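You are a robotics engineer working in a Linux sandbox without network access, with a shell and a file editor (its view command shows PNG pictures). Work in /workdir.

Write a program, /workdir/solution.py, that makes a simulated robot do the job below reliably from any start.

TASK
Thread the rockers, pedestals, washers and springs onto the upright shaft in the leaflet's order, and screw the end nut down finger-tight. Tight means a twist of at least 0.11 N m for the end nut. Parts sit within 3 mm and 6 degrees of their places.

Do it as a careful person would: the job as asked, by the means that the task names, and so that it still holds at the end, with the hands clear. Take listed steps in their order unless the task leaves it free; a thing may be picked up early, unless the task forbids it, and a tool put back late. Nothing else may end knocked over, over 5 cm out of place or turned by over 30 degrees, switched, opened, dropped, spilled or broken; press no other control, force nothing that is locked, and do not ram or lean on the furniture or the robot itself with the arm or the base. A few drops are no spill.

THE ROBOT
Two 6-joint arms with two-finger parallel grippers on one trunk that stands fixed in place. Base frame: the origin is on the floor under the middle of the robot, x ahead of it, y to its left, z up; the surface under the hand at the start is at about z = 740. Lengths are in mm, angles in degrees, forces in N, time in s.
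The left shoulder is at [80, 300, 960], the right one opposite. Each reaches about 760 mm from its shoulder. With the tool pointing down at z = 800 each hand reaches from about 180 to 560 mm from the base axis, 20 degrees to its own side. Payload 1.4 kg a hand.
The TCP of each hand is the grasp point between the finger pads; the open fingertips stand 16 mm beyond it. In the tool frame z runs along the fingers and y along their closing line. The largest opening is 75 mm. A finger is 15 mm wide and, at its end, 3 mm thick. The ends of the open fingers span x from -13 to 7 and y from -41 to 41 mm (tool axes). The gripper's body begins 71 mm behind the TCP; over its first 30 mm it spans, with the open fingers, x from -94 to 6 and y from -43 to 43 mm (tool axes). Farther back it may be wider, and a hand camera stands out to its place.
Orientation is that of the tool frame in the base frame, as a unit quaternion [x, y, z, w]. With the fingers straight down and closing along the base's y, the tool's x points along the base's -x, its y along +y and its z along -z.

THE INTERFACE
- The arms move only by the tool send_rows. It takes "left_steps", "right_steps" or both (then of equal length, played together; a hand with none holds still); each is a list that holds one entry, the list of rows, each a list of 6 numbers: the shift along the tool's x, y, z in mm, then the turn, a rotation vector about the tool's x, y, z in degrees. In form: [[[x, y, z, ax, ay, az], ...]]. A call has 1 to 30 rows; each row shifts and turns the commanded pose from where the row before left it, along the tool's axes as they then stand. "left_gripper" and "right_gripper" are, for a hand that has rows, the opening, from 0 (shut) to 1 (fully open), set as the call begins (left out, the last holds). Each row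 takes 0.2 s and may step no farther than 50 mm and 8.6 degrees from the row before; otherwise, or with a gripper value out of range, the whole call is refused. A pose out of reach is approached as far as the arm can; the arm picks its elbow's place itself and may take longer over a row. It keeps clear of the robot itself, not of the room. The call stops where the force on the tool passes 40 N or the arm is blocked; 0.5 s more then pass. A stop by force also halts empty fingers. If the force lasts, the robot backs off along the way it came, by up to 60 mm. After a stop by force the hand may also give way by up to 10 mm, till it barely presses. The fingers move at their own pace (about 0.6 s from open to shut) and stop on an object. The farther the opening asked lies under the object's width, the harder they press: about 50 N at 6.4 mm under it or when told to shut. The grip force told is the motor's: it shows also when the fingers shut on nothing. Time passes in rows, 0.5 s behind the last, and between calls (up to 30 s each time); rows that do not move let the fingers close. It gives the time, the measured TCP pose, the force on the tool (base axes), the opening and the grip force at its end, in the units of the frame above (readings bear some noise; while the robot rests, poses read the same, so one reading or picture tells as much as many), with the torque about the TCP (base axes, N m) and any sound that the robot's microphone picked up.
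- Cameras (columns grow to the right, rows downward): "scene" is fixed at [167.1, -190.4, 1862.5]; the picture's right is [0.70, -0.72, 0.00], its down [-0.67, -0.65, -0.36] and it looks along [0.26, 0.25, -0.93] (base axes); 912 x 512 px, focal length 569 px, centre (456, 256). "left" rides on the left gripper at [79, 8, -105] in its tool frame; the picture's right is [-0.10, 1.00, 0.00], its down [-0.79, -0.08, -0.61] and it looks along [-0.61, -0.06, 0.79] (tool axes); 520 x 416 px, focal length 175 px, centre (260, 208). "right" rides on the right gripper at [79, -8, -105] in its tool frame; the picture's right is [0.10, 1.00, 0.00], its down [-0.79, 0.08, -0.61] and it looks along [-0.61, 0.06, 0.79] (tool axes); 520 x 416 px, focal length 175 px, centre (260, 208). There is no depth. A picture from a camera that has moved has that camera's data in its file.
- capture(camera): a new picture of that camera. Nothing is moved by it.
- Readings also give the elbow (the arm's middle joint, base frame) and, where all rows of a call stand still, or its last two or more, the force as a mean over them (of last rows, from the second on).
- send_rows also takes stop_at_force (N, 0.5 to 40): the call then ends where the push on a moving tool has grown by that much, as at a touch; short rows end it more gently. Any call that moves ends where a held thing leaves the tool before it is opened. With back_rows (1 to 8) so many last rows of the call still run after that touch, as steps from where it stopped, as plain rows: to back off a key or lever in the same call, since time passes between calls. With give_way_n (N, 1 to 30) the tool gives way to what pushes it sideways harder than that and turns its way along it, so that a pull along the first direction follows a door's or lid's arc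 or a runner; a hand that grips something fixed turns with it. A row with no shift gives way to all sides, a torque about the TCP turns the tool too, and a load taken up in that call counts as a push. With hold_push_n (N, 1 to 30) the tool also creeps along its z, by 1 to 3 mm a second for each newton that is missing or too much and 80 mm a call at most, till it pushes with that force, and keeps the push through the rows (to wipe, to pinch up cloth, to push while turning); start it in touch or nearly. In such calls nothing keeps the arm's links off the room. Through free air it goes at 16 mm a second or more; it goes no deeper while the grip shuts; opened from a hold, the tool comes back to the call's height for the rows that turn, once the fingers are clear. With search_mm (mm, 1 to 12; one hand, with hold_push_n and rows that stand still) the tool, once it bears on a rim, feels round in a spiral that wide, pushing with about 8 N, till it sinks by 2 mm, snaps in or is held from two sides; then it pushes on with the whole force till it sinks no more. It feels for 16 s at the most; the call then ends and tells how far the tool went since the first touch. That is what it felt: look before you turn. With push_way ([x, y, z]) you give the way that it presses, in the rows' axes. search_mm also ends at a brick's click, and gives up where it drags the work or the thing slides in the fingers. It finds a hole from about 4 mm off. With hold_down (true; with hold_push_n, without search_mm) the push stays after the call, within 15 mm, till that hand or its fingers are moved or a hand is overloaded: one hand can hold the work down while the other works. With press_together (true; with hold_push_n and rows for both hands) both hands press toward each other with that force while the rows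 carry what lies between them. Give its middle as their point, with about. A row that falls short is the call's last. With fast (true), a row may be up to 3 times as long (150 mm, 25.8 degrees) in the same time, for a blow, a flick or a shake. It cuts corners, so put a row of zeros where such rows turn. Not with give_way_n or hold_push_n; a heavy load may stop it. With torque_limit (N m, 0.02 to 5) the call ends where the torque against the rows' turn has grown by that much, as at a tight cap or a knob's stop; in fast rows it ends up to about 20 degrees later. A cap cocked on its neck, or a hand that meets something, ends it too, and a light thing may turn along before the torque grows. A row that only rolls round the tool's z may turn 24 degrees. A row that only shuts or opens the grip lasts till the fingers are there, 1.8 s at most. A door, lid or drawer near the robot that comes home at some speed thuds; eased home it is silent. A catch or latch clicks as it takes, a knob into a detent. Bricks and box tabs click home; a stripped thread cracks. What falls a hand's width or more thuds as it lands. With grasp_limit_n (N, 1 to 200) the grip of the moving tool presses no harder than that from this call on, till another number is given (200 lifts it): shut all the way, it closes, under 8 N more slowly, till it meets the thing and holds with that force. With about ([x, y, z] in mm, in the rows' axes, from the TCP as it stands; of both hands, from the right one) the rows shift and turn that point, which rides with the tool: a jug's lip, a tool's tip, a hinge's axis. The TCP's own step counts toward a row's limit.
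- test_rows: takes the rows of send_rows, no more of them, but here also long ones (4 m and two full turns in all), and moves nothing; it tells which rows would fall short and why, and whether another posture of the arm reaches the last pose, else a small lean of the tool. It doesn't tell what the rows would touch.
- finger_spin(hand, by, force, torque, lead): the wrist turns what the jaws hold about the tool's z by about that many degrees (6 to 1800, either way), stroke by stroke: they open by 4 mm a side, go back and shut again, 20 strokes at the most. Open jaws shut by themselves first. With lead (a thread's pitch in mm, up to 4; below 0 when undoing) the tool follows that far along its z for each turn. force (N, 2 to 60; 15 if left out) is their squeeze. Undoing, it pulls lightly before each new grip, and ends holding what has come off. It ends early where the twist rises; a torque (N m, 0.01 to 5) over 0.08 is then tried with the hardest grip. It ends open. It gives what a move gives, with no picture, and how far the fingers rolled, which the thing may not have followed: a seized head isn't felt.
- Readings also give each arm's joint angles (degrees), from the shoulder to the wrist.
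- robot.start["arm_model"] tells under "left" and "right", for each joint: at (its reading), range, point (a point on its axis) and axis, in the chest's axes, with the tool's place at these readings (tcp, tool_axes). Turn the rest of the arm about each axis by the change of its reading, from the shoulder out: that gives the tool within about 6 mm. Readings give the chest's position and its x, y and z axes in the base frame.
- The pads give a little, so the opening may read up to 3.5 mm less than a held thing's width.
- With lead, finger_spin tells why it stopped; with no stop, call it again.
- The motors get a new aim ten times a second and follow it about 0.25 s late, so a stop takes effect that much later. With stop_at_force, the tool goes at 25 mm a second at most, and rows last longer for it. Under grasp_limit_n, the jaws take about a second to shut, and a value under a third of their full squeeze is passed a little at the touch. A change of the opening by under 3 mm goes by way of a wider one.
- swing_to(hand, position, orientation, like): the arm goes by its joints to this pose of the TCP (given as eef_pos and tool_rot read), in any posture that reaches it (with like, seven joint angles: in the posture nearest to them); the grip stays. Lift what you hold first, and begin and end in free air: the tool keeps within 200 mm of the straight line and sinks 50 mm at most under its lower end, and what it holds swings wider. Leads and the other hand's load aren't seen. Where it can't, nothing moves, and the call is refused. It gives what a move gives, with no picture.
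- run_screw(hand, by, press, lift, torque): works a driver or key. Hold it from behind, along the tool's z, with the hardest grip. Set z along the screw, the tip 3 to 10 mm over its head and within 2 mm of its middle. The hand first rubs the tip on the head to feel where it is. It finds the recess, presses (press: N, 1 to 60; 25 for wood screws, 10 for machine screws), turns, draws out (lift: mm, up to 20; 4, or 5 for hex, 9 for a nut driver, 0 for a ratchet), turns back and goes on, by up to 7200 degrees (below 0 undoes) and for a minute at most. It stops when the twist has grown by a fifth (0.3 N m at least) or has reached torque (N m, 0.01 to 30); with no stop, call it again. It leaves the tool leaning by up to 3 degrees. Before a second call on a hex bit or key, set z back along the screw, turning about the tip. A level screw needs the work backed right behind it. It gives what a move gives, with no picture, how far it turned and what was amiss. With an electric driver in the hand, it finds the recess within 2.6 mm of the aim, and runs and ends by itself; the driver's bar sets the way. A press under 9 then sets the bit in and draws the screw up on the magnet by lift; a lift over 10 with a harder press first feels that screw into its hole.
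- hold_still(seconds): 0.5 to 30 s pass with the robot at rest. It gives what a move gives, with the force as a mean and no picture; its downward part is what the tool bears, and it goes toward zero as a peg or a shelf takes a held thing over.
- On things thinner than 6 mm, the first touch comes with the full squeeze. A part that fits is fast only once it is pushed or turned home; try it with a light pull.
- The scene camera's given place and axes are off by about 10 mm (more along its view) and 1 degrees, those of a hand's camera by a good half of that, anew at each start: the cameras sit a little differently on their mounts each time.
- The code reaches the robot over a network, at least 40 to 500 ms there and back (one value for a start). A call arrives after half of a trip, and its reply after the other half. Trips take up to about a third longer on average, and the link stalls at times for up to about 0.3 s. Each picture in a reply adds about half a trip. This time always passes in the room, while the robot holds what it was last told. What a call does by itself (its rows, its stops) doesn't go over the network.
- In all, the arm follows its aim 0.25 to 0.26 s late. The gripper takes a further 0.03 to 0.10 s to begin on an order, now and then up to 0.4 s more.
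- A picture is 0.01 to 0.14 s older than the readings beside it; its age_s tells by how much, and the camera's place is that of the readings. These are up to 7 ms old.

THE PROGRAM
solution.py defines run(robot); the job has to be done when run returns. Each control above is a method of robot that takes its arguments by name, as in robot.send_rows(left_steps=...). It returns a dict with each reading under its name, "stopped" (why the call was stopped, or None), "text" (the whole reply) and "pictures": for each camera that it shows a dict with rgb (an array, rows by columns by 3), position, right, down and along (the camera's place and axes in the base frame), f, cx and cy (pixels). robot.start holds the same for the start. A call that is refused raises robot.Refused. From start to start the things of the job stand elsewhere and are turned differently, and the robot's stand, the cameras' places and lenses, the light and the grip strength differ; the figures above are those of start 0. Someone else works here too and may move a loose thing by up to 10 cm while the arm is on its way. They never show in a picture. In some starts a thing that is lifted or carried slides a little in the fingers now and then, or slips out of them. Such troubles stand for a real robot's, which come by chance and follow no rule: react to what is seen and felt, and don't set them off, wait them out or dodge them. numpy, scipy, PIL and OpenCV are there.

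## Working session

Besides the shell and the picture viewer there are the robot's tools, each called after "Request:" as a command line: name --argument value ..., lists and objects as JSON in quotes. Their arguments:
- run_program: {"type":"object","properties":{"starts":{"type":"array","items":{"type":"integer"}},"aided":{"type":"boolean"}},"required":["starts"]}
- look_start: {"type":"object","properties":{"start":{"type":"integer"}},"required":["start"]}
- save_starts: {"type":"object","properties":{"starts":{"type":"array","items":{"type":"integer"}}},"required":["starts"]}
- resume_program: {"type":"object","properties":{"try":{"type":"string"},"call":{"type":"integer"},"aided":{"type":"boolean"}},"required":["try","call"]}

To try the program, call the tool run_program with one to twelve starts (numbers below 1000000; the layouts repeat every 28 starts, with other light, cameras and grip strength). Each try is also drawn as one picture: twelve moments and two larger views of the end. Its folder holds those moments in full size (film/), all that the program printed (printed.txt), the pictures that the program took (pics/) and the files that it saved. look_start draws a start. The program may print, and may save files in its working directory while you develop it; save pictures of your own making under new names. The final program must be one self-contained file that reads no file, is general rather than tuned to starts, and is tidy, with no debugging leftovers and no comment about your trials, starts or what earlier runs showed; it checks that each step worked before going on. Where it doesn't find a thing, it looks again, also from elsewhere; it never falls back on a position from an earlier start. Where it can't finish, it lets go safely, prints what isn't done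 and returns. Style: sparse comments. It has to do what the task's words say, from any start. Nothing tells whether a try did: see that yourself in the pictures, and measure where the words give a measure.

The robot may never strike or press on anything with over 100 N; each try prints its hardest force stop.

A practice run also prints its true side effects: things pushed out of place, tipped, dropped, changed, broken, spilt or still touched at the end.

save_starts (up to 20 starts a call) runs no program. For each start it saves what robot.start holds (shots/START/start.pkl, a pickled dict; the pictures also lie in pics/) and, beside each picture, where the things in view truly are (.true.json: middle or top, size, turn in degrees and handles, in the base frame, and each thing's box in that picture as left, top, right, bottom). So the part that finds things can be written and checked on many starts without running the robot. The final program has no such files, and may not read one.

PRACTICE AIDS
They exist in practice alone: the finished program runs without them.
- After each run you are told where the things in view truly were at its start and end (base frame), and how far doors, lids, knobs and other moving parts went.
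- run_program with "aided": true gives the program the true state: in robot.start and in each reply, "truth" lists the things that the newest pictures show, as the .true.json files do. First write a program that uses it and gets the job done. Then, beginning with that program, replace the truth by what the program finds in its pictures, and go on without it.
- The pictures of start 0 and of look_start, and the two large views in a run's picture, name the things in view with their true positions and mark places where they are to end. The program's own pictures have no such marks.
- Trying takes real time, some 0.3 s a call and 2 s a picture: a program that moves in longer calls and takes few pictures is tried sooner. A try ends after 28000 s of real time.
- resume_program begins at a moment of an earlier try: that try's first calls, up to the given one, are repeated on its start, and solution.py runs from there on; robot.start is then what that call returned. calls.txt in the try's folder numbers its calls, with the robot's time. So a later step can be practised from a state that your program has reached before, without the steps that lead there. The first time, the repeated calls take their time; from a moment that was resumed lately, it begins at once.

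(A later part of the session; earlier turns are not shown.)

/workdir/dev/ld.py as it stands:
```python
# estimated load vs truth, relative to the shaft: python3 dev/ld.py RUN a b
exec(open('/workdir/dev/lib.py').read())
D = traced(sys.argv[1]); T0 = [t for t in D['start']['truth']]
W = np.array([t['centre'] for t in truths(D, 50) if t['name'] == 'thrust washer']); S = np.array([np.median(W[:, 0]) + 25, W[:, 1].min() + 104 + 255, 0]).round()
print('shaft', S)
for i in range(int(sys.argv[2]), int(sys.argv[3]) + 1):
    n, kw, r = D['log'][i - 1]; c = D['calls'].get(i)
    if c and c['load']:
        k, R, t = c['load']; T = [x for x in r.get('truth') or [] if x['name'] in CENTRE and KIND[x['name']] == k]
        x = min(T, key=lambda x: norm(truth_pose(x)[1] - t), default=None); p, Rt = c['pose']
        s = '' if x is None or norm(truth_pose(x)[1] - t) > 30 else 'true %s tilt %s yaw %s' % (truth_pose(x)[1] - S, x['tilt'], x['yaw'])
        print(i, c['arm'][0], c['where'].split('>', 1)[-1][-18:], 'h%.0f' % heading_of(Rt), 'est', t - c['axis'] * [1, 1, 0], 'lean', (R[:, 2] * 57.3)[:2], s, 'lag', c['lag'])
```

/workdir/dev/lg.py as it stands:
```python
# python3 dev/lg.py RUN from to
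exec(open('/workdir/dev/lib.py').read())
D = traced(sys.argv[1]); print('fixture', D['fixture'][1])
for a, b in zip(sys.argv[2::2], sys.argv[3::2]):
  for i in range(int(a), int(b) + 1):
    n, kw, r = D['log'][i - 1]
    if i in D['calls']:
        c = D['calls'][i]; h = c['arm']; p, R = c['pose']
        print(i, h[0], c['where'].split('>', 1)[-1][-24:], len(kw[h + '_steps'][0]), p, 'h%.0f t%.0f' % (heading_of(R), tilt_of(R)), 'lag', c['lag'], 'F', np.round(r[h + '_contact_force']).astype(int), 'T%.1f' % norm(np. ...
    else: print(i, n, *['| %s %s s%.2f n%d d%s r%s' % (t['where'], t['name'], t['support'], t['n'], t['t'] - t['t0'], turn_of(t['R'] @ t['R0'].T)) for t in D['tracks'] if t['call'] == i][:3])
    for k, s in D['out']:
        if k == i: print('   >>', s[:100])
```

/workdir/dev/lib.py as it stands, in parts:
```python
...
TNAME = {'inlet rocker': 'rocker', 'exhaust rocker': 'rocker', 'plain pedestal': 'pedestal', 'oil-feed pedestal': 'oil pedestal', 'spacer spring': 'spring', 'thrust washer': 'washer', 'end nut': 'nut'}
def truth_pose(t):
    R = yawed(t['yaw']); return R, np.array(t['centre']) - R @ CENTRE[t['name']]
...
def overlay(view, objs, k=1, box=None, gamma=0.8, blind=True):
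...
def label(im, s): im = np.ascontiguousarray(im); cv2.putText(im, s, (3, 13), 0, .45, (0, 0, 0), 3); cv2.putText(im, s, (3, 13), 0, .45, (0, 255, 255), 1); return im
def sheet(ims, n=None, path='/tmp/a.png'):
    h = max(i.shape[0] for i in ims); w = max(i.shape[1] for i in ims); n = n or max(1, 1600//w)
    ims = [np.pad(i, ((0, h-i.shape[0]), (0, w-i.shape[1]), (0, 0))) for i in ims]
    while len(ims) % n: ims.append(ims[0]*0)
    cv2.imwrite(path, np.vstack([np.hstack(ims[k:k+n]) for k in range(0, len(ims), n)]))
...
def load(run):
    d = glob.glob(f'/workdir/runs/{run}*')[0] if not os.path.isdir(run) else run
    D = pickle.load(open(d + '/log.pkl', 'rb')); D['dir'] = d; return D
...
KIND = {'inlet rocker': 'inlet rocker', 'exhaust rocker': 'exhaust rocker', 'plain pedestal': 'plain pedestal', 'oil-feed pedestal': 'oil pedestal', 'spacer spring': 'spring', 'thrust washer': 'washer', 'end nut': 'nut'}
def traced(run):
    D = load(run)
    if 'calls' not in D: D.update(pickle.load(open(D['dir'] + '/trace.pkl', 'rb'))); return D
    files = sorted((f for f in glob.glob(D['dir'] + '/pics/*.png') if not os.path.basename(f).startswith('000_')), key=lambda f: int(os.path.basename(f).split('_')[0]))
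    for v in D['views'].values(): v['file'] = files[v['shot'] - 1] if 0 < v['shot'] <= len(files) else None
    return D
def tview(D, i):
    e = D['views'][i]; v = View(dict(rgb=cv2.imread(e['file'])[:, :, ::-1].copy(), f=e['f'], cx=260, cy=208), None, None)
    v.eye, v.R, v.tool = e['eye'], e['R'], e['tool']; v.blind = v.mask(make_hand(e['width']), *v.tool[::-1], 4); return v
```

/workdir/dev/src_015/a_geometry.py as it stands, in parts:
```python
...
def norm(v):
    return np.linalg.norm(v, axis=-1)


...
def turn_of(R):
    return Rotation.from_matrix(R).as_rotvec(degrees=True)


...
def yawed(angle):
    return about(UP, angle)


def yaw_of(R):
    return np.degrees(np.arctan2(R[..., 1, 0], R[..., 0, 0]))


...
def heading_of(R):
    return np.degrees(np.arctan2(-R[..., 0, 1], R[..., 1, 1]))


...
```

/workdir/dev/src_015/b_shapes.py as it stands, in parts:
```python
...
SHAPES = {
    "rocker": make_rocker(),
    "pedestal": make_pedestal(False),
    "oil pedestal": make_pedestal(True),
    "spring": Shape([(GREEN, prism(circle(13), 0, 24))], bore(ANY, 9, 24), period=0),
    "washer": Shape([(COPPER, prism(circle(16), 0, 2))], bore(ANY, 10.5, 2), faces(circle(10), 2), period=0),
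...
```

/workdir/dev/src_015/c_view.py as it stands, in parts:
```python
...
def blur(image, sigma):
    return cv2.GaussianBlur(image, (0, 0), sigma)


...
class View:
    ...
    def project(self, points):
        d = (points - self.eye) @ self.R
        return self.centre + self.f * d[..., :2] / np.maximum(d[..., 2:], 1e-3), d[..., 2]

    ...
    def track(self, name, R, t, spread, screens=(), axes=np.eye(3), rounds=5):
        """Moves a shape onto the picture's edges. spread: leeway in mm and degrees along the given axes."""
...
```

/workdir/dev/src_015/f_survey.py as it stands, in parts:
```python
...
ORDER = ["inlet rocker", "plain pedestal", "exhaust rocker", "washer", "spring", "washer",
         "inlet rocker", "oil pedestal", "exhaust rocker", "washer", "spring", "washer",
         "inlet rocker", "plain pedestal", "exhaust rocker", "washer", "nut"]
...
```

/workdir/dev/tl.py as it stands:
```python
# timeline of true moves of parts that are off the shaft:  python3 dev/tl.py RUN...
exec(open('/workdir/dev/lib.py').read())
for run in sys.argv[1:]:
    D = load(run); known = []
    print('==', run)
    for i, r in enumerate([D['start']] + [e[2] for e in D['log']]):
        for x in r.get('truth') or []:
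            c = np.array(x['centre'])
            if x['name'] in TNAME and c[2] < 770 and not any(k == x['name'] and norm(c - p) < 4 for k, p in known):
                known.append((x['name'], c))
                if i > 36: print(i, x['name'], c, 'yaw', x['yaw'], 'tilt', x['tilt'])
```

```bash
cd /workdir && export OMP_NUM_THREADS=1 && python3 dev/lg.py 017_start0 50 67 | cut -c1-150; python3 dev/lg.py 017_start11 50 61 | cut -c1-150; python3 dev/ld.py 017_start0 100 128 | cut -c1-150; python3 dev/ld.py 017_start0 157 196 | grep -v settle | cut -c1-150;  python3 dev/lg.py 017_start0 131 139 | cut -c1-150
```

```text
fixture [470.   55.4 740. ]
50 r _probe>travel>sweep 7 [414.2   3.9 856.4] h45 t54 lag [ 0.6 -2.   3.5] F [1 2 0] T0.1 w 24.9 
51 r _probe>go 2 [437.7  23.1 859.6] h45 t54 lag [-1.6  0.1  0.2] F [-3 -3  1] T0.0 w 24.9 
52 r _probe>settle>go 1 [437.7  23.1 859.9] h45 t54 lag [-1.9 -1.   0.2] F [0 0 0] T0.0 w 24.9 
53 r _probe>settle>go 1 [435.5  20.7 857.1] h45 t53 lag [ 0.1 -0.   3.3] F [ 0  0 -1] T0.0 w 24.9 
54 r _probe>settle>go 1 [437.1  21.2 858.3] h45 t54 lag [-0.6  1.1  4.4] F [-3 -2  1] T0.0 w 24.9 
55 r _probe>go 5 [451.9  34.8 863.1] h45 t54 lag [-0.5  1.1 -0.5] F [-1 -3  0] T0.0 w 24.9 
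56 r _probe>go 1 [453.1  37.4 862.5] h45 t54 lag [0.4 0.6 0.1] F [-2 -2  0] T0.1 w 24.9 
57 r _probe>go 1 [454.9  38.9 863. ] h45 t54 lag [ 0.7  1.2 -0.3] F [-1 -1  0] T0.1 w 24.9 
58 r _probe>go 1 [457.2  41.  863.6] h45 t54 lag [ 0.5  1.2 -1. ] F [-3 -3  1] T0.1 w 24.9 
59 r _probe>go 1 [459.6  43.2 863.9] h45 t54 lag [ 0.3  1.2 -1.2] F [-4 -3 -1] T0.1 w 24.9 
60 r _probe>go 1 [461.8  45.4 863.2] h45 t54 lag [ 0.2  1.  -0.6] F [-3 -3  0] T0.0 w 24.9 
61 r _probe>go 1 [462.1  46.2 862.6] h45 t54 lag [2.  2.4 0.1] F [-6 -6  2] T1.1 w 24.9 
62 r _probe>go 1 [461.7  45.9 862.4] h45 t54 lag [4.4 4.8 0.4] F [-12 -12   3] T2.2 w 24.9 
63 r _probe>go 1 [460.9  45.1 862.5] h45 t53 lag [7.2 7.7 0.5] F [-15 -14   4] T2.5 w 25.0 
64 r _probe>go 1 [459.4  44.3 862.5] h45 t52 lag [10.1 11.3  0.7] F [-22 -19   4] T3.1 w 25.0 
65 r _probe>go 1 [459.   43.4 862.2] h45 t51 lag [13.2 13.6  1.1] F [-22 -21   6] T3.7 w 25.0 
66 r _probe>go 1 [455.6  40.8 863.9] h45 t50 lag [18.2 18.7 -0.3] F [0 0 2] T0.1 w 24.9 stopped in row 1 (righ
   >>   t=132.8 [] stopped in row 1 (right hand): the force on the tool passed its limit at 41 N (the read
   >> trouble 0 the right arm stopped: stopped in row 1 (right hand): the force on the tool passed its lim
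   >> restage inlet rocker [418.  190.9 740. ] left 180 0.0 -9
67 r >hover>travel>park>sweep 15 [ 330.5 -392.9  920.3] h-20 t10 lag [-0.4 -6.5  9.8] F [ 1  1 -1] T0.1 w 74.9 
fixture [469.7   5.6 740. ]
50 r _probe>settle>go 1 [436.6 -27.5 860. ] h45 t54 lag [ 0.5  0.6 -0.7] F [-4 -3  0] T0.1 w 25.2 
51 r _probe>go 5 [450.7 -14.  860.3] h45 t54 lag [ 0.6  1.2 -1. ] F [-1 -2  0] T0.1 w 25.2 
52 r _probe>go 1 [453.5 -12.  859.6] h45 t54 lag [-0.   1.3 -0.2] F [0 0 1] T0.1 w 25.2 
53 r _probe>go 1 [455.6  -8.7 860.9] h45 t54 lag [-0.   0.2 -1.6] F [-3 -3  0] T0.1 w 25.2 
54 r _probe>go 1 [457.5  -7.4 861.3] h45 t54 lag [ 0.2  1.  -2. ] F [-3 -4  0] T0.1 w 25.2 
55 r _probe>go 1 [459.8  -6.2 859.9] h45 t54 lag [-0.4  2.5 -0.6] F [-6 -3  0] T0.1 w 25.2 
56 r _probe>go 1 [461.1  -4.1 860.4] h45 t54 lag [ 0.8  1.9 -1.1] F [-3 -3  1] T0.5 w 25.2 
57 r _probe>go 1 [460.9  -4.1 860.2] h45 t54 lag [ 3.1  4.1 -0.8] F [-8 -7  2] T1.4 w 25.2 
58 r _probe>go 1 [460.3  -4.4 860. ] h45 t53 lag [ 5.6  6.7 -0.5] F [-15 -12   4] T2.4 w 25.5 
59 r _probe>go 1 [460.   -4.9 859.9] h45 t53 lag [ 8.1  9.1 -0.2] F [-18 -15   6] T3.0 w 25.5 
60 r _probe>go 1 [459.   -5.4 859.9] h45 t52 lag [11.  11.9 -0.1] F [-21 -18   7] T3.5 w 25.5 
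61 r _probe>go 1 [455.9  -7.  861.2] h46 t51 lag [15.7 16.1 -1.1] F [0 0 1] T0.1 w 25.5 stopped in row 1 (righ
   >>   t=123.9 [] stopped in row 1 (right hand): the force on the tool passed its limit at 40 N (the read
   >> trouble 0 the right arm stopped: stopped in row 1 (right hand): the force on the tool passed its lim
   >> direct inlet rocker [355.9  90.1 740. ] right 180 54.0 -10
shaft [470.  55.   0.]
100 r _search>settle>go h86 est [   0.7    3.5 1019.9] lean [0.2 0.1] true [   0.5    5.2 1019. ] tilt 2 yaw -95.0 lag [-1.1  2.1 15.2]
102 r _search h88 est [  -1.7    7.9 1010.7] lean [-2. -7.] true [  -0.7    5.1 1012. ] tilt 1 yaw -93.0 lag [ 0.2  1.7 24.9]
104 r _search>go h87 est [  -2.3    4.5 1021.1] lean [-1.6 -5.9] true [  -2.6    3.1 1022. ] tilt 1 yaw -94.0 lag [0.5 2.6 6.7]
105 r _search>go h85 est [  -0.1   -2.5 1018. ] lean [-0.2  1.1] true [  -1.4   -0.8 1020. ] tilt 9 yaw -96.0 lag [-2.4 -1.8  9.7]
106 r _search>settle>go h86 est [  -1.5   -1.9 1021. ] lean [-0.   0.9] true [  -2.5   -0.8 1022. ] tilt 8 yaw -95.0 lag [-4.8 -1.3 15.2]
107 r _search>settle>go h86 est [  -4.7   -3.4 1028. ] lean [0.1 0.8] true [  -5.5   -2.8 1029. ] tilt 8 yaw -95.0 lag [-3.3 -0.5 14.1]
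108 r _search>go h86 est [  -4.4   -3.  1027.6] lean [-0.8  0. ] true [  -5.5   -1.8 1028. ] tilt 7 yaw -95.0 lag [-2.6 -1.1  6.4]
109 r _search>settle>go h86 est [  -4.9   -2.  1026.7] lean [-0.8 -0.5] true [  -5.5   -1.8 1028. ] tilt 7 yaw -95.0 lag [-1.4 -1.3  0.9]
110 r _search>settle>go h86 est [  -2.6   -0.9 1024.1] lean [-0.8 -0.5] true [  -3.5    0.2 1026. ] tilt 7 yaw -95.0 lag [-2.1 -3.1 -2.2]
112 r _search h87 est [ -0.5   3.4 965.1] lean [-0.7 -3.9] true [  0.4   1.1 968. ] tilt 3 yaw -94.0 lag [-4.6 -6.6 57.2]
114 r _search>go h85 est [  2.3  -2.  987.4] lean [1.2 0.6] true [  0.6   1.2 987. ] tilt 3 yaw -96.0 lag [-2.9  2.8 40.2]
115 r _down>go h85 est [  0.6  -0.5 992.6] lean [1.5 2.4] true [  0.7   1.2 994. ] tilt 4 yaw -97.0 lag [-0.4 -1.4 27.3]
116 r _down>settle>go h85 est [  0.3  -1.1 994.1] lean [2.4 3.3] true [ -0.3   1.2 994. ] tilt 4 yaw -97.0 lag [-2.9  0.6 48. ]
117 r _down>settle>go h85 est [   1.4   -0.7 1003.2] lean [0.1 1.1] true [   0.7    1.2 1003. ] tilt 1 yaw -97.0 lag [-3.9  1.1 38.6]
118 r _down h85 est [  0.7   0.1 928.5] lean [1.5 0.9] true [  0.7   1.2 929. ] tilt 2 yaw -97.0 lag [ -4.1   0.1 113.5]
119 r _down>go h86 est [  1.1   0.4 919.5] lean [0.4 0.6] true [  0.7   1.2 920. ] tilt 1 yaw -97.0 lag [-2.  -0.   8.9]
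120 r _down>settle>go h86 est [  1.3   0.3 925.8] lean [-0.3 -0.1] true [  0.6   1.2 925. ] tilt 1 yaw -96.0 lag [-3.2 -0.  10.2]
121 r _down>grip h86 est [  1.2   0.2 926. ] lean [-0.2 -0.3] true [  0.6   1.2 926. ] tilt 1 yaw -96.0 lag [-3.1  0.2 10. ]
122 r _down>go h86 est [  0.8   0.4 926.9] lean [-0.1  0.1] true [ -0.4   1.2 926. ] tilt 3 yaw -96.0 lag [-2.8 -0.1  9.1]
123 r _down>go h86 est [  1.    0.4 926.5] lean [-0.3  0.3] true [ -0.3   1.2 926. ] tilt 3 yaw -97.0 lag [-2.9 -0.2  9.4]
124 r _down>go h86 est [  1.3   0.6 926.4] lean [0.1 0.3] true [ -0.3   1.2 926. ] tilt 4 yaw -97.0 lag [-3.2 -0.4  9.5]
126 r _down>seat>go h91 est [  0.5   2.2 798.7] lean [ 1.6 -1. ] true [  0.2   1.1 800. ] tilt 3 yaw -92.0 lag [-2.7 -1.7  1.1]
127 r _down>seat>go h91 est [  1.1   1.5 775.6] lean [ 0.7 -0.5] true [  0.2   1.1 776. ] tilt 2 yaw -92.0 lag [-2.4 -4.7  3. ]
shaft [470.  55.   0.]
159 r _search h86 est [  -0.1    0.5 1004.5] lean [-11.   -8.8] true [  -1.   -1. 1008.] tilt 16 yaw -76.0 lag [-1.9  1.  22.8]
161 r _search>go h86 est [   0.5   -2.  1006.7] lean [-9.1 -6.5] true [  -1.   -1. 1009.] tilt 12 yaw -78.0 lag [-0.4  1.  21.2]
162 r _search>go h84 est [  0.6  -0.9 984.2] lean [5.1 3. ] true [  0.   0. 985.] tilt 5 yaw -80.0 lag [ 2.1 -1.  44.2]
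165 r _search>go h84 est [  2.2  -1.7 984.1] lean [1.3 1.8] true [  0.   0. 984.] tilt 1 yaw -80.0 lag [ 2.8  1.8 57.8]
169 r _search h85 est [  0.6   0.3 915.2] lean [ 0.3 -0.9] true [  0.   0. 917.] tilt 2 yaw -80.0 lag [  4.8   2.7 127. ]
171 r _search>go h85 est [   2.1   -1.2 1007.9] lean [2.2 0.9] true [   0.    0. 1009.] tilt 2 yaw -80.0 lag [-1.9  1.  20.2]
172 r _search>go h85 est [   2.4   -2.4 1009.1] lean [1.9 1.5] true [   0.    0. 1009.] tilt 2 yaw -80.0 lag [-5.3 -1.7 18.9]
175 r _search>go h84 est [  -0.9   -3.8 1022. ] lean [0.5 1. ] true [  -3.   -3. 1022.] tilt 1 yaw -80.0 lag [-9.2  0.6 19.9]
179 r _search h85 est [ -1.    2.4 957.8] lean [-2.  -1.8] true [  0.   0. 959.] tilt 4 yaw -80.0 lag [-14.2  -2.3  80.6]
181 r _search>go h85 est [  -0.7   -0.5 1011. ] lean [0.  0.4] true [  -2.   -1. 1012.] tilt 1 yaw -80.0 lag [ 0.   1.4 17. ]
182 r _down>go h85 est [  -2.6   -1.3 1011. ] lean [2.  1.4] true [  -3.   -2. 1012.] tilt 2 yaw -80.0 lag [1.6 1.6 9.1]
185 r _down h85 est [  1.6   0.9 938.5] lean [1.9 0.7] true [  0.   0. 939.] tilt 2 yaw -80.0 lag [ 0.6  1.4 94.3]
186 r _down>go h85 est [  1.5   0.4 932.9] lean [ 0.6 -0. ] true [  0.   0. 933.] tilt 2 yaw -80.0 lag [-1.4 -0.8  5.6]
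188 r _down>grip h85 est [  1.3   0.3 937.1] lean [ 0.1 -0.2] true [  0.   0. 937.] tilt 2 yaw -80.0 lag [-2.5 -1.   6.1]
189 r _down>go h85 est [  0.8   0.9 937.2] lean [-0.4  0.7] true [  0.   0. 937.] tilt 4 yaw -80.0 lag [-3.  -0.6  5.8]
190 r _down>go h85 est [  0.1   1.8 937.8] lean [-0.7  0.1] true [  0.   0. 937.] tilt 7 yaw -79.0 lag [-2.3 -1.4  5.3]
191 r _down>go h85 est [  0.9   1.  938. ] lean [-0.8  0.4] true [  0.   0. 938.] tilt 10 yaw -79.0 lag [-3.2 -0.6  5.1]
193 r _down>seat>go h85 est [  0.5   1.7 818.5] lean [-1.3 -0.3] true [  0.   0. 819.] tilt 11 yaw -79.0 lag [-2.6 -1.2 -3.9]
194 r _down>seat>go h85 est [  0.4   1.7 798. ] lean [-0.7 -0.3] true [  0.   0. 799.] tilt 11 yaw -79.0 lag [-2.8 -2.7 -3.1]
fixture [470.   55.4 740. ]
131 r _down>square>go 4 [481.7  32.6 820.3] h83 t54 lag [-13.9  11.    0.7] F [ 0 -8  3] T0.3 w 43.9 
132 r _down>square>lower>go 2 [480.   43.4 814.6] h84 t55 lag [-11.9   0.1  -5.9] F [-4 -7  2] T0.7 w 44.0 
133 r _down>square>lower>go 5 [480.3  49.  812.9] h85 t57 lag [-21.6  -2.  -24.7] F [ -6 -11   6] T1.1 w 44.0 
134 r _down>square>settle>go 4 [481.2  50.7 811.3] h85 t58 lag [-31.1  -6.4 -39.9] F [ -7 -14   9] T1.4 w 44.0 
135 r _down>square>settle>go 1 [480.5  46.  807.7] h84 t55 lag [-32.5  -5.2 -37.1] F [-10 -16   9] T1.5 w 44.0 
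136 r _down>square>settle>go 1 [478.6  44.7 806.7] h85 t54 lag [-31.4  -2.7 -35.7] F [  0 -11   6] T1.4 w 44.0 
137 r own>square>close_on>grip 1 [468.9  46.4 808.6] h88 t55 lag [-21.8  -4.  -37.1] F [-1 -3 -1] T0.5 w 18.6 stopped in row 1 (righ
   >>   t=256.7 [] stopped in row 1 (right hand): the force on the tool passed its limit at 40 N (the read
138 r own>square>close_on>grip 1 [469.3  46.  808.3] h87 t55 lag [-0.8  0.9  0.3] F [-2 -1  1] T0.1 w 43.8 
139 r _down>square>withdraw>go 6 [466.5  -6.4 837.8] h86 t55 lag [-0.7 -1.8  4.4] F [ 7  4 -4] T0.1 w 43.8 
```

```bash
cd /workdir && export OMP_NUM_THREADS=1 && cat > dev/yaws.py <<'EOF'
# true yaw changes of parts that sit on the stack:  python3 dev/yaws.py RUN...
exec(open('/workdir/dev/lib.py').read())
for run in sys.argv[1:]:
    D = traced(run); S = D['fixture'][1]; last = {}; print('==', run); tops = np.cumsum([776] + [SHAPES[TNAME.get(k, k if k in SHAPES else 'pedestal')].height for k in ORDER])
    for i, (n, kw, r) in enumerate(D['log'], 1):
        c = D['calls'].get(i)
        for x in r.get('truth') or []:
            if x['name'] in TNAME and SHAPES[TNAME[x['name']]].period == 360:
                R, t = truth_pose(x); k = int(np.abs(tops - t[2]).argmin())
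                if norm((t - S)[:2]) < 6 and abs(tops[k] - t[2]) < 2.5 and KIND[x['name']] == ORDER[k]:
                    if k in last and abs(last[k] - x['yaw']) >= 2: print(i, k, x['name'][:8], last[k], '->', x['yaw'], c and c['where'].split('>', 1)[-1][-30:], c and c['load'] and c['load'][0])
                    if k not in last or abs(last[k] - x['yaw']) >= 2: last[k] = x['yaw']
    print(last)
EOF
python3 dev/yaws.py 016_start9 016_start11 016_start0 016_start5; python3 dev/lg.py 016_start9 206 213 | cut -c1-150
```

```text
== 016_start9
110 0 inlet ro -86.0 -> -89.0 go inlet rocker
114 0 inlet ro -89.0 -> -76.0 release>withdraw>go None
169 2 exhaust  -96.0 -> -90.0 go exhaust rocker
{0: -76.0, 1: -90.0, 14: -80.0, 2: -90.0}
== 016_start11
68 0 inlet ro -89.0 -> -96.0 thread>seat>release>grip None
69 0 inlet ro -96.0 -> -99.0 hread>seat>release>withdraw>go None
503 14 exhaust  -85.0 -> -90.0 thread>seat>settle>go exhaust rocker
{0: -99.0, 1: -90.0, 2: -89.0, 6: -89.0, 7: -90.0, 14: -90.0, 8: -91.0, 12: -90.0, 13: -90.0}
== 016_start0
fixture [520.7   4.1 740. ]
206 r thread>travel>sweep 13 [ 511.7  -71.9 1064.9] h76 t58 lag [-7.7 17.6  7.7] F [10  2  4] T0.1 w 24.5 
207 capture | learn fixture s0.84 n186 d[-0.3 -1.9  0.9] r[0.3 0.  0.1] | check_load spring s0.85 n35 d[-0.7  0.8  0. ] r[ 3.2  0.4 -0. ]
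208 r thread>go 3 [ 526.4  -22.3 1069.4] h76 t55 lag [-6.5 19.4  3.4] F [-12  -2  -8] T0.1 w 24.5 
209 r thread>go 3 [ 521.1   -4.5 1056.1] h76 t52 lag [-7.3 18.   4.2] F [2 0 1] T0.1 w 24.5 
210 r thread>settle>go 1 [ 519.4   -2.9 1053.7] h75 t51 lag [-7.2 17.9  7.6] F [ 2  0 -1] T0.1 w 24.5 
211 r thread>settle>go 1 [ 518.4   -3.3 1057.9] h75 t51 lag [-6.3 18.6  6.4] F [-11  -4  -6] T0.1 w 24.5 
212 r thread>settle>go 1 [ 519.6   -2.9 1061.7] h75 t52 lag [-6.8 18.8  2. ] F [10  2  5] T0.2 w 24.5 
213 r thread>pass_rim>go 5 [ 519.6   -0.9 1035.2] h75 t51 lag [-6.8 16.8  7.6] F [5 1 2] T0.1 w 24.5 Traceback (most recent call last):
  File "/workdir/dev/yaws.py", line 10, in <module>
    if norm((t - S)[:2]) < 6 and abs(tops[k] - t[2]) < 2.5 and KIND[x['name']] == ORDER[k]:
                                                                                  ~~~~~^^^
IndexError: list index out of range
```

```bash
cd /workdir && export OMP_NUM_THREADS=1 && sed -i 's/and KIND\[x\[.name.\]\] == ORDER\[k\]/and k < 17 and KIND[x["name"]] == ORDER[k]/' dev/yaws.py && python3 dev/lg.py 016_start9 195 206 | grep -v capt | cut -c1-150; python3 - <<'EOF'
exec(open('/workdir/dev/lib.py').read())
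import re, collections
C = collections.Counter()
for run in ['016_start9', '016_start11', '016_start0', '016_start5', '017_start0', '017_start11']:
    D = load(run)
    for i, (n, kw, r) in enumerate(D['log'], 1):
        for l in r['text'].split('\n'):
            if not l.startswith(('left_', 'right_', 'chest', 'truth', 'clock', 'stops so')): C[re.sub(r'-?[\d.]+', '#', l)[:200]] += 1
for k, v in C.most_common(): print(v, k)
EOF
python3 dev/lg.py 016_start11 64 70 | cut -c1-150; python3 dev/lg.py 016_start9 108 115 | cut -c1-150
```

```text
fixture [520.7   4.1 740. ]
195 r thread>seat>release>grip 1 [517.2  -4.2 849.1] h81 t56 lag [  1.8   1.6 -20.8] F [2 0 1] T0.1 w 45.7 
196 r seat>release>withdraw>go 7 [512.8 -58.9 855.2] h82 t58 lag [-4.1  2.6 11.5] F [ 2  2 -1] T0.1 w 45.7 
   >> washer s0.93 [0.2 0.1 0.7] -129.9
   >> direct spring [410.  54. 740.] right 15 54.0 -7
198 r >pick>hover>travel>sweep 14 [402.8  47.  835.3] h17 t54 lag [-0.7  3.9 -1.4] F [1 0 0] T0.1 w 39.8 
200 r fetch>pick>lower>go 5 [403.4  52.  781.1] h17 t53 lag [ 1.7  0.6 -3.5] F [-1 -1  2] T0.1 w 39.8 
201 r fetch>pick>lower>go 4 [404.3  54.7 766. ] h16 t54 lag [ 1.4 -1.  -4.5] F [-1 -2  2] T0.1 w 39.8 
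203 r fetch>pick>go 2 [404.   52.8 759.6] h16 t54 lag [ 1.3 -0.7 -3.7] F [ 0 -1  1] T0.1 w 39.8 
204 r fetch>pick>close_on>grip 1 [405.3  54.  761.3] h16 t54 lag [-0.  -1.9 -5.3] F [ 0 -1  0] T0.1 w 24.3 
205 r fetch>pick>go 4 [401.9  48.9 828.7] h16 t54 lag [1.7 4.8 2.4] F [-1 -1 -2] T0.1 w 24.3 
206 r thread>travel>sweep 13 [ 511.7  -71.9 1064.9] h76 t58 lag [-7.7 17.6  7.7] F [10  2  4] T0.1 w 24.5 
1212 right joints allow a turn about the tool's z of: [#, #]
374 taken
301 left joints allow a turn about the tool's z of: [#, #]
11 the right tool went since the first touch: [#, #, #]
8 stopped in row # (right hand): the force on the tool passed its limit at # N (the readings are from after the stop); the commanded pose is now the measured one
3 stopped in row # (right hand): it sank and bears again, or is held from two sides; the commanded pose is now the measured one
2 stopped in row # (right hand): the held thing left the tool; the commanded pose is now the measured one
1 stopped in row # (left hand): the force on the tool passed its limit at # N (the readings are from after the stop); the commanded pose is now the measured one
1 right hand out of reach, approached as far as the arm can: row # (row #: the arm can't take that pose from this posture; short by # mm and # degrees)
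1 heard: thud
1 heard: thud, thud
fixture [469.4   5.8 740. ]
64 r thread>seat>go 23 [469.2   0.4 819.1] h92 t57 lag [-2.1  1.4 -0.7] F [-4 -1  0] T0.4 w 29.1 
65 r thread>seat>go 6 [469.1  -0.2 797.8] h92 t57 lag [-1.4 -1.  -4.8] F [-3  0  1] T0.2 w 29.1 
66 r thread>seat>settle>go 2 [469.8  -1.3 792.5] h92 t57 lag [-1.5 -2.4 -4.4] F [-2  0  0] T0.2 w 29.1 
67 r thread>seat>settle>go 1 [470.2  -1.7 792.8] h92 t57 lag [-0.6 -5.2 -5.5] F [-1 -1 -2] T0.8 w 29.1 
68 r thread>seat>release>grip 1 [467.3  -4.5 789.7] h92 t56 lag [ 1.3 -1.1 -2.2] F [-1 -1  0] T0.1 w 44.2 
69 r seat>release>withdraw>go 6 [467.7 -61.1 817.1] h91 t55 lag [-0.1 -0.6  2.5] F [ 2  1 -3] T0.2 w 44.2 
70 capture | learn fixture s0.89 n408 d[0.3 0.4 0.1] r[ 0.3  0.  -0. ] | learn spring s0.71 n68 d[ 0.4 -0.1 -1.2] r[0.3 0.2 0.3] | learn pedestal s0.8
   >> inlet rocker s0.68 [0.3 0.2 1.3] 1.2
   >> direct plain pedestal [551.9 -88.3 740. ] right 90 50.0 -0
fixture [520.7   4.1 740. ]
108 l settle>go 1 [522.8  15.4 791.1] h-86 t54 lag [-14.7  -9.5 -14.3] F [-5  9  5] T0.7 w 44.3 
109 l close_on>grip 1 [518.   16.5 787.1] h-87 t54 lag [-10.1 -10.5  -9.8] F [-8  8  5] T1.1 w 29.5 
110 l go 2 [517.7  14.6 787. ] h-90 t54 lag [-10.4  -7.4 -15.1] F [-5  7  4] T0.8 w 29.5 
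111 l settle>go 1 [518.   14.8 787. ] h-91 t54 lag [ -8.2  -5.9 -14. ] F [-5  5  4] T0.7 w 29.5 
112 l settle>go 1 [518.3  15.2 787. ] h-91 t54 lag [ -6.2  -4.8 -12.9] F [-5  6  4] T0.8 w 29.5 
113 l release>grip 1 [519.8  16.3 786.4] h-90 t53 lag [ -7.8  -5.9 -12.4] F [-2  5  3] T0.5 w 44.9 
114 l release>withdraw>go 6 [511.1  66.9 802.6] h-90 t51 lag [-0.  -1.3  4.3] F [ 9 -1 -3] T0.1 w 44.8 
115 capture | learn fixture s0.88 n357 d[ 0.7 -1.5  0.3] r[-0.1  0.  -0.1] | learn spring s0.74 n58 d[-2.1 -4.4 -0.5] r[ 0.2 -0.3 -0.1] | learn spring
   >> inlet rocker s0.63 [-0.2  0.1 -0.2] -1.0
   >> direct plain pedestal [ 643.1 -336.5  740. ] right 90 44.0 -3
```

```bash
cd /workdir && export OMP_NUM_THREADS=1 && cat > dev/insp.py <<'EOF'
exec(open('/workdir/dev/lib.py').read())
ims = []
for run in sys.argv[1:]:
    D = traced(run)
    for T in D['tracks']:
        if T['where'] == 'inspect' and SHAPES[T['name']].period == 360:
            i = T['call']; v = tview(D, i); e = D['views'][i]
            tr = [x for x in D['log'][i - 1][2]['truth'] if x['name'] in TNAME and norm(truth_pose(x)[1] - T['t0']) < 7]
            if not tr: continue
            scr = [(SHAPES[n], R, t) for n, R, t, k in e['things'] if norm(t - T['t0']) > 1.5 and norm((t - T['t0'])[:2]) < 5]
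            res = []
            for y0 in range(-24, 25, 8):
                s = v.track(T['name'], yawed(-90 + y0), T['t0'], [1, 1, 1.5, .5, .5, 2.5], scr); res.append((s.support, yaw_of(s.R), s))
            b = max(res, key=lambda r: r[0])
            print(run[-3:], i, T['name'][:6], 'h%.0f' % heading_of(e['tool'][1]), 'true', tr[0]['yaw'], 'was %.1f' % yaw_of(T['R']), 'now %.1f s%.2f' % (b[1], b[0]), '|', ' '.join('%.0f:%.2f' % (r[1], r[0]) for r in res))
            if abs(yaw_of(T['R']) - tr[0]['yaw']) > 3:
                c = v.project(T['t0'])[0].astype(int); ims.append(label(overlay(v, [(b[2].shape, b[2].R, b[2].t)], 3, (c[0] - 60, c[1] - 50, c[0] + 60, c[1] + 50)), '%s %d' % (run[-3:], i)))
sheet(ims[:8], 4)
EOF
python3 dev/insp.py 016_start9 016_start11 016_start0 016_start5 017_start0 017_start11
```

```text
rt9 102 rocker h-90 true -86.0 was -86.9 now -87.2 s0.62 | -111:0.60 -105:0.49 -99:0.52 -87:0.62 -84:0.60 -74:0.49 -64:0.51
rt9 115 rocker h-90 true -76.0 was -91.1 now -75.9 s0.71 | -114:0.60 -102:0.63 -97:0.62 -86:0.57 -83:0.53 -76:0.71 -66:0.49
rt9 137 pedest h-0 true -90.0 was -90.7 now -90.7 s0.81 | -111:0.50 -100:0.68 -93:0.80 -91:0.81 -89:0.81 -76:0.43 -67:0.33
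rt9 161 rocker h-81 true -96.0 was -96.6 now -97.2 s0.69 | -110:0.56 -107:0.50 -97:0.69 -96:0.69 -86:0.54 -74:0.50 -69:0.42
rt9 172 rocker h-90 true -90.0 was -91.0 now -91.0 s0.72 | -112:0.48 -103:0.59 -94:0.63 -91:0.72 -81:0.57 -77:0.57 -68:0.56
t11 70 rocker h91 true -99.0 was -88.7 now -98.2 s0.79 | -113:0.51 -102:0.70 -98:0.79 -89:0.68 -87:0.65 -72:0.52 -68:0.48
t11 91 pedest h1 true -90.0 was -91.1 now -93.6 s0.86 | -112:0.50 -101:0.66 -94:0.86 -91:0.84 -86:0.78 -77:0.60 -66:0.45
t11 116 rocker h90 true -89.0 was -87.6 now -87.7 s0.83 | -114:0.64 -107:0.60 -97:0.69 -88:0.83 -77:0.66 -76:0.69 -64:0.67
t11 210 rocker h-109 true -89.0 was -92.3 now -97.0 s0.49 | -116:0.36 -105:0.47 -97:0.49 -91:0.44 -81:0.47 -73:0.43 -66:0.46
t11 250 oil pe h1 true -90.0 was -90.1 now -90.0 s0.81 | -114:0.52 -103:0.57 -92:0.78 -90:0.81 -83:0.64 -77:0.65 -69:0.55
t11 288 rocker h-90 true -91.0 was -90.5 now -90.7 s0.70 | -113:0.42 -104:0.54 -95:0.59 -91:0.70 -81:0.54 -70:0.47 -69:0.48
t11 433 rocker h92 true -81.0 was -89.0 now -89.0 s0.75 | -113:0.48 -101:0.52 -99:0.56 -89:0.75 -83:0.63 -73:0.51 -66:0.45
t11 467 pedest h1 true -90.0 was -87.8 now -88.3 s0.73 | -112:0.46 -107:0.50 -93:0.66 -88:0.73 -85:0.72 -75:0.48 -68:0.41
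t11 506 rocker h-90 true -90.0 was -89.4 now -89.4 s0.69 | -113:0.43 -104:0.47 -101:0.43 -89:0.69 -80:0.55 -76:0.59 -68:0.55
rt0 89 rocker h91 true -89.0 was -88.8 now -88.8 s0.77 | -112:0.44 -102:0.49 -97:0.56 -89:0.77 -88:0.76 -77:0.59 -64:0.49
rt0 141 pedest h2 true -89.0 was -89.4 now -89.4 s0.78 | -111:0.54 -102:0.59 -92:0.75 -89:0.78 -87:0.77 -79:0.64 -70:0.57
rt0 164 rocker h91 true -93.0 was -91.5 now -91.4 s0.80 | -113:0.59 -107:0.60 -100:0.70 -91:0.80 -81:0.76 -74:0.68 -70:0.55
rt5 67 rocker h61 true -113.0 was -93.7 now -111.9 s0.76 | -112:0.76 -112:0.73 -94:0.59 -93:0.53 -81:0.39 -75:0.36 -65:0.40
rt5 78 rocker h80 true -140.0 was -90.5 now -110.5 s0.56 | -111:0.56 -105:0.51 -101:0.53 -91:0.50 -83:0.47 -72:0.45 -68:0.45
rt5 101 pedest h15 true -76.0 was -77.0 now -75.7 s0.82 | -117:0.29 -104:0.36 -101:0.34 -83:0.49 -77:0.82 -76:0.82 -75:0.82
rt5 114 pedest h-2 true -74.0 was -80.8 now -74.4 s0.81 | -113:0.42 -104:0.47 -97:0.44 -85:0.64 -77:0.80 -74:0.81 -71:0.78
rt0 130 rocker h91 true -97.0 was -95.3 now -95.7 s0.78 | -115:0.58 -104:0.71 -96:0.78 -95:0.77 -82:0.66 -73:0.56 -64:0.54
rt0 140 rocker h86 true -91.0 was -90.1 now -89.5 s0.75 | -113:0.43 -106:0.46 -99:0.52 -90:0.69 -89:0.75 -73:0.44 -63:0.48
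t11 110 rocker h89 true -90.0 was -87.6 now -89.6 s0.75 | -114:0.49 -106:0.52 -96:0.69 -90:0.75 -78:0.65 -77:0.67 -64:0.59
```

View /tmp/a.png

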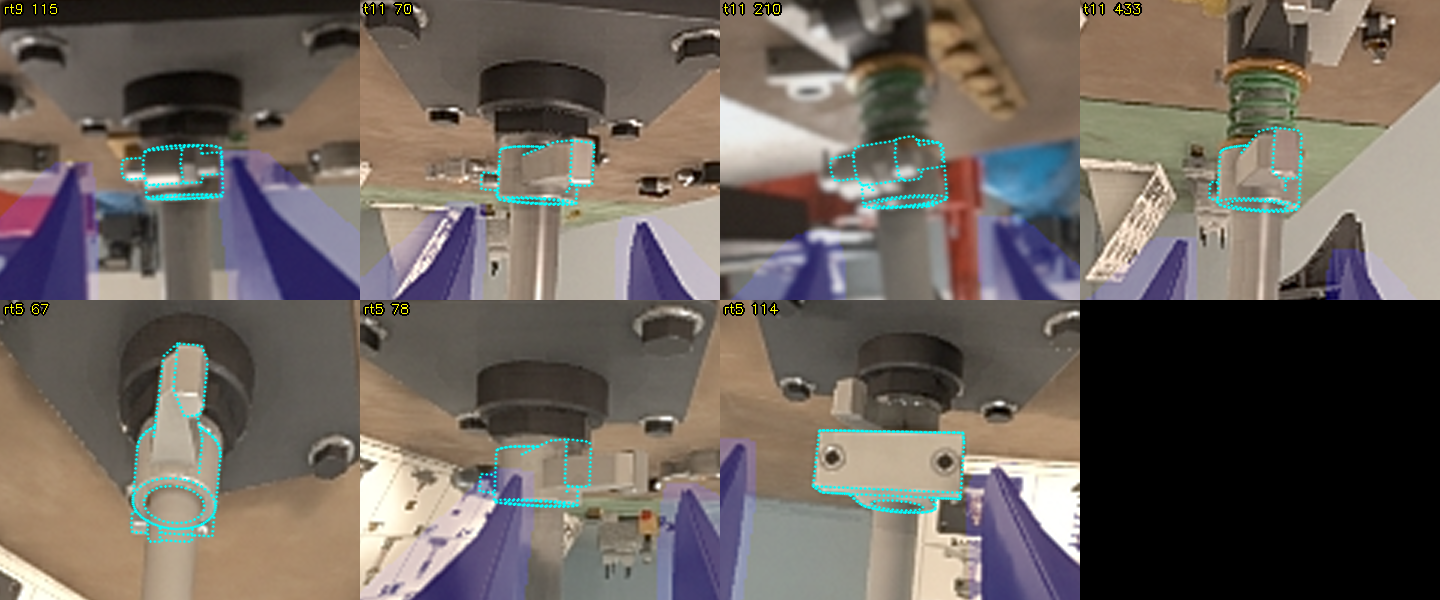

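```bash
cd /workdir && export OMP_NUM_THREADS=1 && python3 dev/lg.py 016_start9 52 58 | grep -v capt| cut -c1-150; python3 dev/ld.py 016_start9 53 57 | cut -c1-150; python3 dev/tl.py 016_start9 016_start5 016_start0 017_start11 | head -20; python3 - <<'EOF'
exec(open('/workdir/dev/lib.py').read())
for run in ['016_start9', '016_start11', '016_start0', '016_start5', '017_start0', '017_start11']:
    D = load(run); L = D['log']; out = []
    for i in range(1, len(L)):
        if L[i][0] == 'capture':
            h = L[i][1]['camera']; d = norm(np.array(L[i][2][h + '_eef_pos']) - L[i-1][2][h + '_eef_pos'])
            out.append((d, i + 1, L[i][2]['pictures'][h].get('age_s')))
    print(run, len(out), [(round(float(d), 1), i, a) for d, i, a in sorted(out)[::-1][:6]], 'median %.2f' % np.median([o[0] for o in out]), 'trip %.2f' % np.median([L[i][2]['clock'] - L[i-1][2]['clock'] for i in range(1, len(L)) if L[i][0] == 'capture']))
EOF
python3 dev/lg.py 016_start11 207 209 | cut -c1-150
```

```text
fixture [520.7   4.1 740. ]
53 r fetch>pick>go 2 [320.   68.3 758.6] h89 t54 lag [-1.9 -1.  -3.5] F [0 1 1] T0.1 w 44.1 
54 r fetch>pick>close_on>grip 1 [320.   68.  758.4] h89 t54 lag [-1.8 -0.7 -3.3] F [0 0 1] T0.1 w 28.9 
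55 r fetch>pick>go 4 [317.9  66.2 828.1] h89 t54 lag [0.1 1.2 2.1] F [-2 -1 -5] T0.1 w 18.2 
56 r thread>travel>sweep 16 [317.3  66.9 828.5] h90 t54 lag [ 189.4 -123.3  240.9] F [0 0 1] T0.1 w 0.0 stopped in row 1 (righ
   >>   t=130.6 [] stopped in row 1 (right hand): the held thing left the tool; the commanded pose is now 
   >> trouble: the right arm stopped: stopped in row 1 (right hand): the held thing left the tool; the com
57 r recover>grip 1 [317.6  67.  828.5] h90 t54 lag [ 0.  -0.3  0. ] F [0 1 0] T0.0 w 43.9 
58 r recover>withdraw>go 6 [316.6  13.5 860.7] h89 t54 lag [ 0.  -0.9  1.7] F [ 4  4 -2] T0.1 w 43.9 
shaft [520.   5.   0.]
55 r fetch>pick>go h89 est [-202.9   69.9  810.8] lean [0.5 0.6]  lag [0.1 1.2 2.1]
56 r hread>travel>sweep h90 est [-203.6   70.6  811.2] lean [0.7 0.6]  lag [ 189.4 -123.3  240.9]
== 016_start9
55 inlet rocker [303.  73. 749.] yaw -42.0 tilt 1
74 inlet rocker [524. 199. 761.] yaw -45.0 tilt 1
75 inlet rocker [524. 198. 749.] yaw -45.0 tilt 0
== 016_start5
== 016_start0
61 inlet rocker [397. 195. 764.] yaw -166.0 tilt 2
62 inlet rocker [394. 198. 750.] yaw -166.0 tilt 2
103 plain pedestal [558. -90. 764.] yaw 0.0 tilt 0
104 plain pedestal [560. -87. 752.] yaw 1.0 tilt 1
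== 017_start11
64 exhaust rocker [441. 148. 749.] yaw -65.0 tilt 0
65 exhaust rocker [407. 192. 749.] yaw -62.0 tilt 0
fixture [469.4   5.8 740. ]
207 l thread>seat>settle>go 1 [472.1  12.  880.9] h-109 t56 lag [-1.2 -1.9 -8.3] F [-1  2  1] T0.3 w 28.6 
208 l thread>seat>release>grip 1 [474.5  13.4 878.7] h-109 t55 lag [-3.6 -3.3 -6.2] F [0 0 2] T0.1 w 44.0 
209 l seat>release>withdraw>go 6 [492.6  61.4 906.1] h-109 t55 lag [-2.4  1.  -1.3] F [-7  0 -2] T0.0 w 44.0 Traceback (most recent call last):
  File "<stdin>", line 6, in <module>
KeyError: 'left_eef_pos'
```

```bash
cd /workdir && export OMP_NUM_THREADS=1 && python3 - <<'EOF'
exec(open('/workdir/dev/lib.py').read())
for run in ['016_start9', '016_start11', '016_start0', '016_start5', '017_start0', '017_start11']:
    D = load(run); L = D['log']; out = []
    for i, v in D['views'].items():
        if i - 1 in D['calls'] and D['calls'][i-1]['arm'] == v['arm']:
            p, R = D['calls'][i-1]['pose']
            out.append((norm(v['tool'][0] - p), norm(turn_of(v['tool'][1] @ R.T)), i, L[i-1][2]['pictures'][v['arm']].get('age_s')))
    print(run, len(out), [(round(float(d), 1), round(float(r), 1), i, a) for d, r, i, a in sorted(out)[::-1][:6]], 'median %.2f' % np.median([o[0] for o in out]), [ (round(float(d), 1), round(float(r), 1)) for d, r, i, a in out if i == 210])
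print(L[-3][2].keys(), [p.keys() for e in L for p in e[2]['pictures'].values()][0])
D = traced('016_start11')
sh = [(cv2.Laplacian(cv2.GaussianBlur(cv2.imread(v['file'], 0), (0,0), .7), cv2.CV_32F).std(), i) for i, v in D['views'].items() if v['file']]
print([(round(float(s), 1), i) for s, i in sorted(sh)[:8]], np.median([s for s, i in sh]))
EOF
```

```text
016_start9 63 [(2.0, 0.4, 20, 0.021), (1.6, 0.1, 90, 0.038), (1.5, 0.0, 161, 0.045), (1.4, 0.1, 102, 0.026), (1.4, 0.1, 32, 0.048), (1.2, 0.0, 115, 0.023)] median 0.62 []
016_start11 112 [(2.2, 0.3, 57, 0.027), (2.1, 0.3, 102, 0.028), (1.9, 0.3, 197, 0.016), (1.7, 0.1, 210, 0.032), (1.5, 0.1, 316, 0.036), (1.5, 0.2, 288, 0.041)] median 0.45 [(1.7, 0.1)]
016_start0 54 [(2.4, 0.2, 75, 0.025), (1.3, 0.1, 52, 0.033), (1.2, 0.2, 175, 0.031), (1.2, 0.1, 34, 0.027), (1.2, 0.1, 4, 0.028), (1.2, 0.1, 32, 0.02)] median 0.66 []
016_start5 32 [(2.3, 0.2, 57, 0.032), (1.1, 0.2, 52, 0.028), (1.0, 0.3, 28, 0.034), (0.9, 0.1, 25, 0.041), (0.9, 0.4, 12, 0.032), (0.9, 0.3, 20, 0.021)] median 0.42 []
017_start0 59 [(2.4, 0.2, 199, 0.04), (2.3, 0.2, 94, 0.034), (1.5, 0.2, 32, 0.045), (1.1, 0.1, 237, 0.018), (1.1, 0.2, 140, 0.038), (1.0, 0.1, 2, 0.026)] median 0.72 []
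017_start11 54 [(2.3, 0.4, 72, 0.028), (1.4, 0.2, 2, 0.018), (1.4, 0.1, 30, 0.031), (1.2, 0.2, 212, 0.022), (1.1, 0.2, 34, 0.037), (1.0, 0.1, 4, 0.044)] median 0.44 []
dict_keys(['stopped', 'text', 'taken', 'truth', 'pictures']) dict_keys(['position', 'right', 'down', 'along', 'f', 'cx', 'cy', 'age_s'])
[(3.9, 484), (4.0, 487), (4.4, 316), (4.5, 398), (4.6, 473), (4.6, 189), (4.7, 256), (4.7, 28)] 12.519361
```

```bash
cd /workdir && export OMP_NUM_THREADS=1 && python3 - <<'EOF'
exec(open('/workdir/dev/lib.py').read())
for run in ['016_start11', '016_start9']:
  D = traced(run); out = []
  for i, v in D['views'].items():
    if v['file'] and i - 1 in D['calls']:
        g = cv2.imread(v['file'], 0).astype(np.float32); a = np.abs(cv2.Sobel(blur(g, .6), -1, 1, 0)) + np.abs(cv2.Sobel(blur(g, .6), -1, 0, 1)); b = np.abs(cv2.Sobel(blur(g, 2), -1, 1, 0)) + np.abs(cv2.Sobel(blur(g, 2), -1, 0, 1))
        p, R = D['calls'][i-1]['pose']
        out.append((v['arm'][0], round(float(np.percentile(a, 99) / np.percentile(b, 99)), 2), i, round(float(norm(v['tool'][0] - p)), 1)))
  for h in 'lr': o = sorted(x[1:] for x in out if x[0] == h); print(run, h, o[:5], o[len(o)//2], o[-3:])
EOF
```

```text
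016_start11 l [(1.47, 473, 0.9), (1.5, 470, 1.1), (1.53, 398, 0.3), (1.55, 261, 0.9), (1.56, 322, 1.2)] (1.59, 484, 0.4) [(1.67, 30, 1.4), (1.67, 186, 0.7), (1.79, 8, 0.3)]
016_start11 r [(1.85, 16, 0.6), (1.89, 536, 0.4), (1.9, 233, 0.5), (1.91, 167, 0.5), (1.95, 52, 0.7)] (2.14, 339, 0.2) [(2.32, 554, 0.2), (2.33, 150, 0.2), (2.46, 25, 0.3)]
016_start9 l [(1.73, 20, 2.0), (1.75, 68, 0.4), (1.76, 90, 1.6), (1.77, 36, 0.9), (1.78, 151, 1.2)] (1.86, 30, 0.9) [(1.94, 79, 0.8), (1.95, 18, 0.3), (2.09, 8, 0.8)]
016_start9 r [(2.02, 175, 0.3), (2.04, 121, 0.6), (2.05, 178, 0.6), (2.11, 52, 0.7), (2.11, 221, 1.0)] (2.29, 16, 0.4) [(2.38, 299, 0.3), (2.39, 313, 0.7), (2.54, 62, 0.3)]
```

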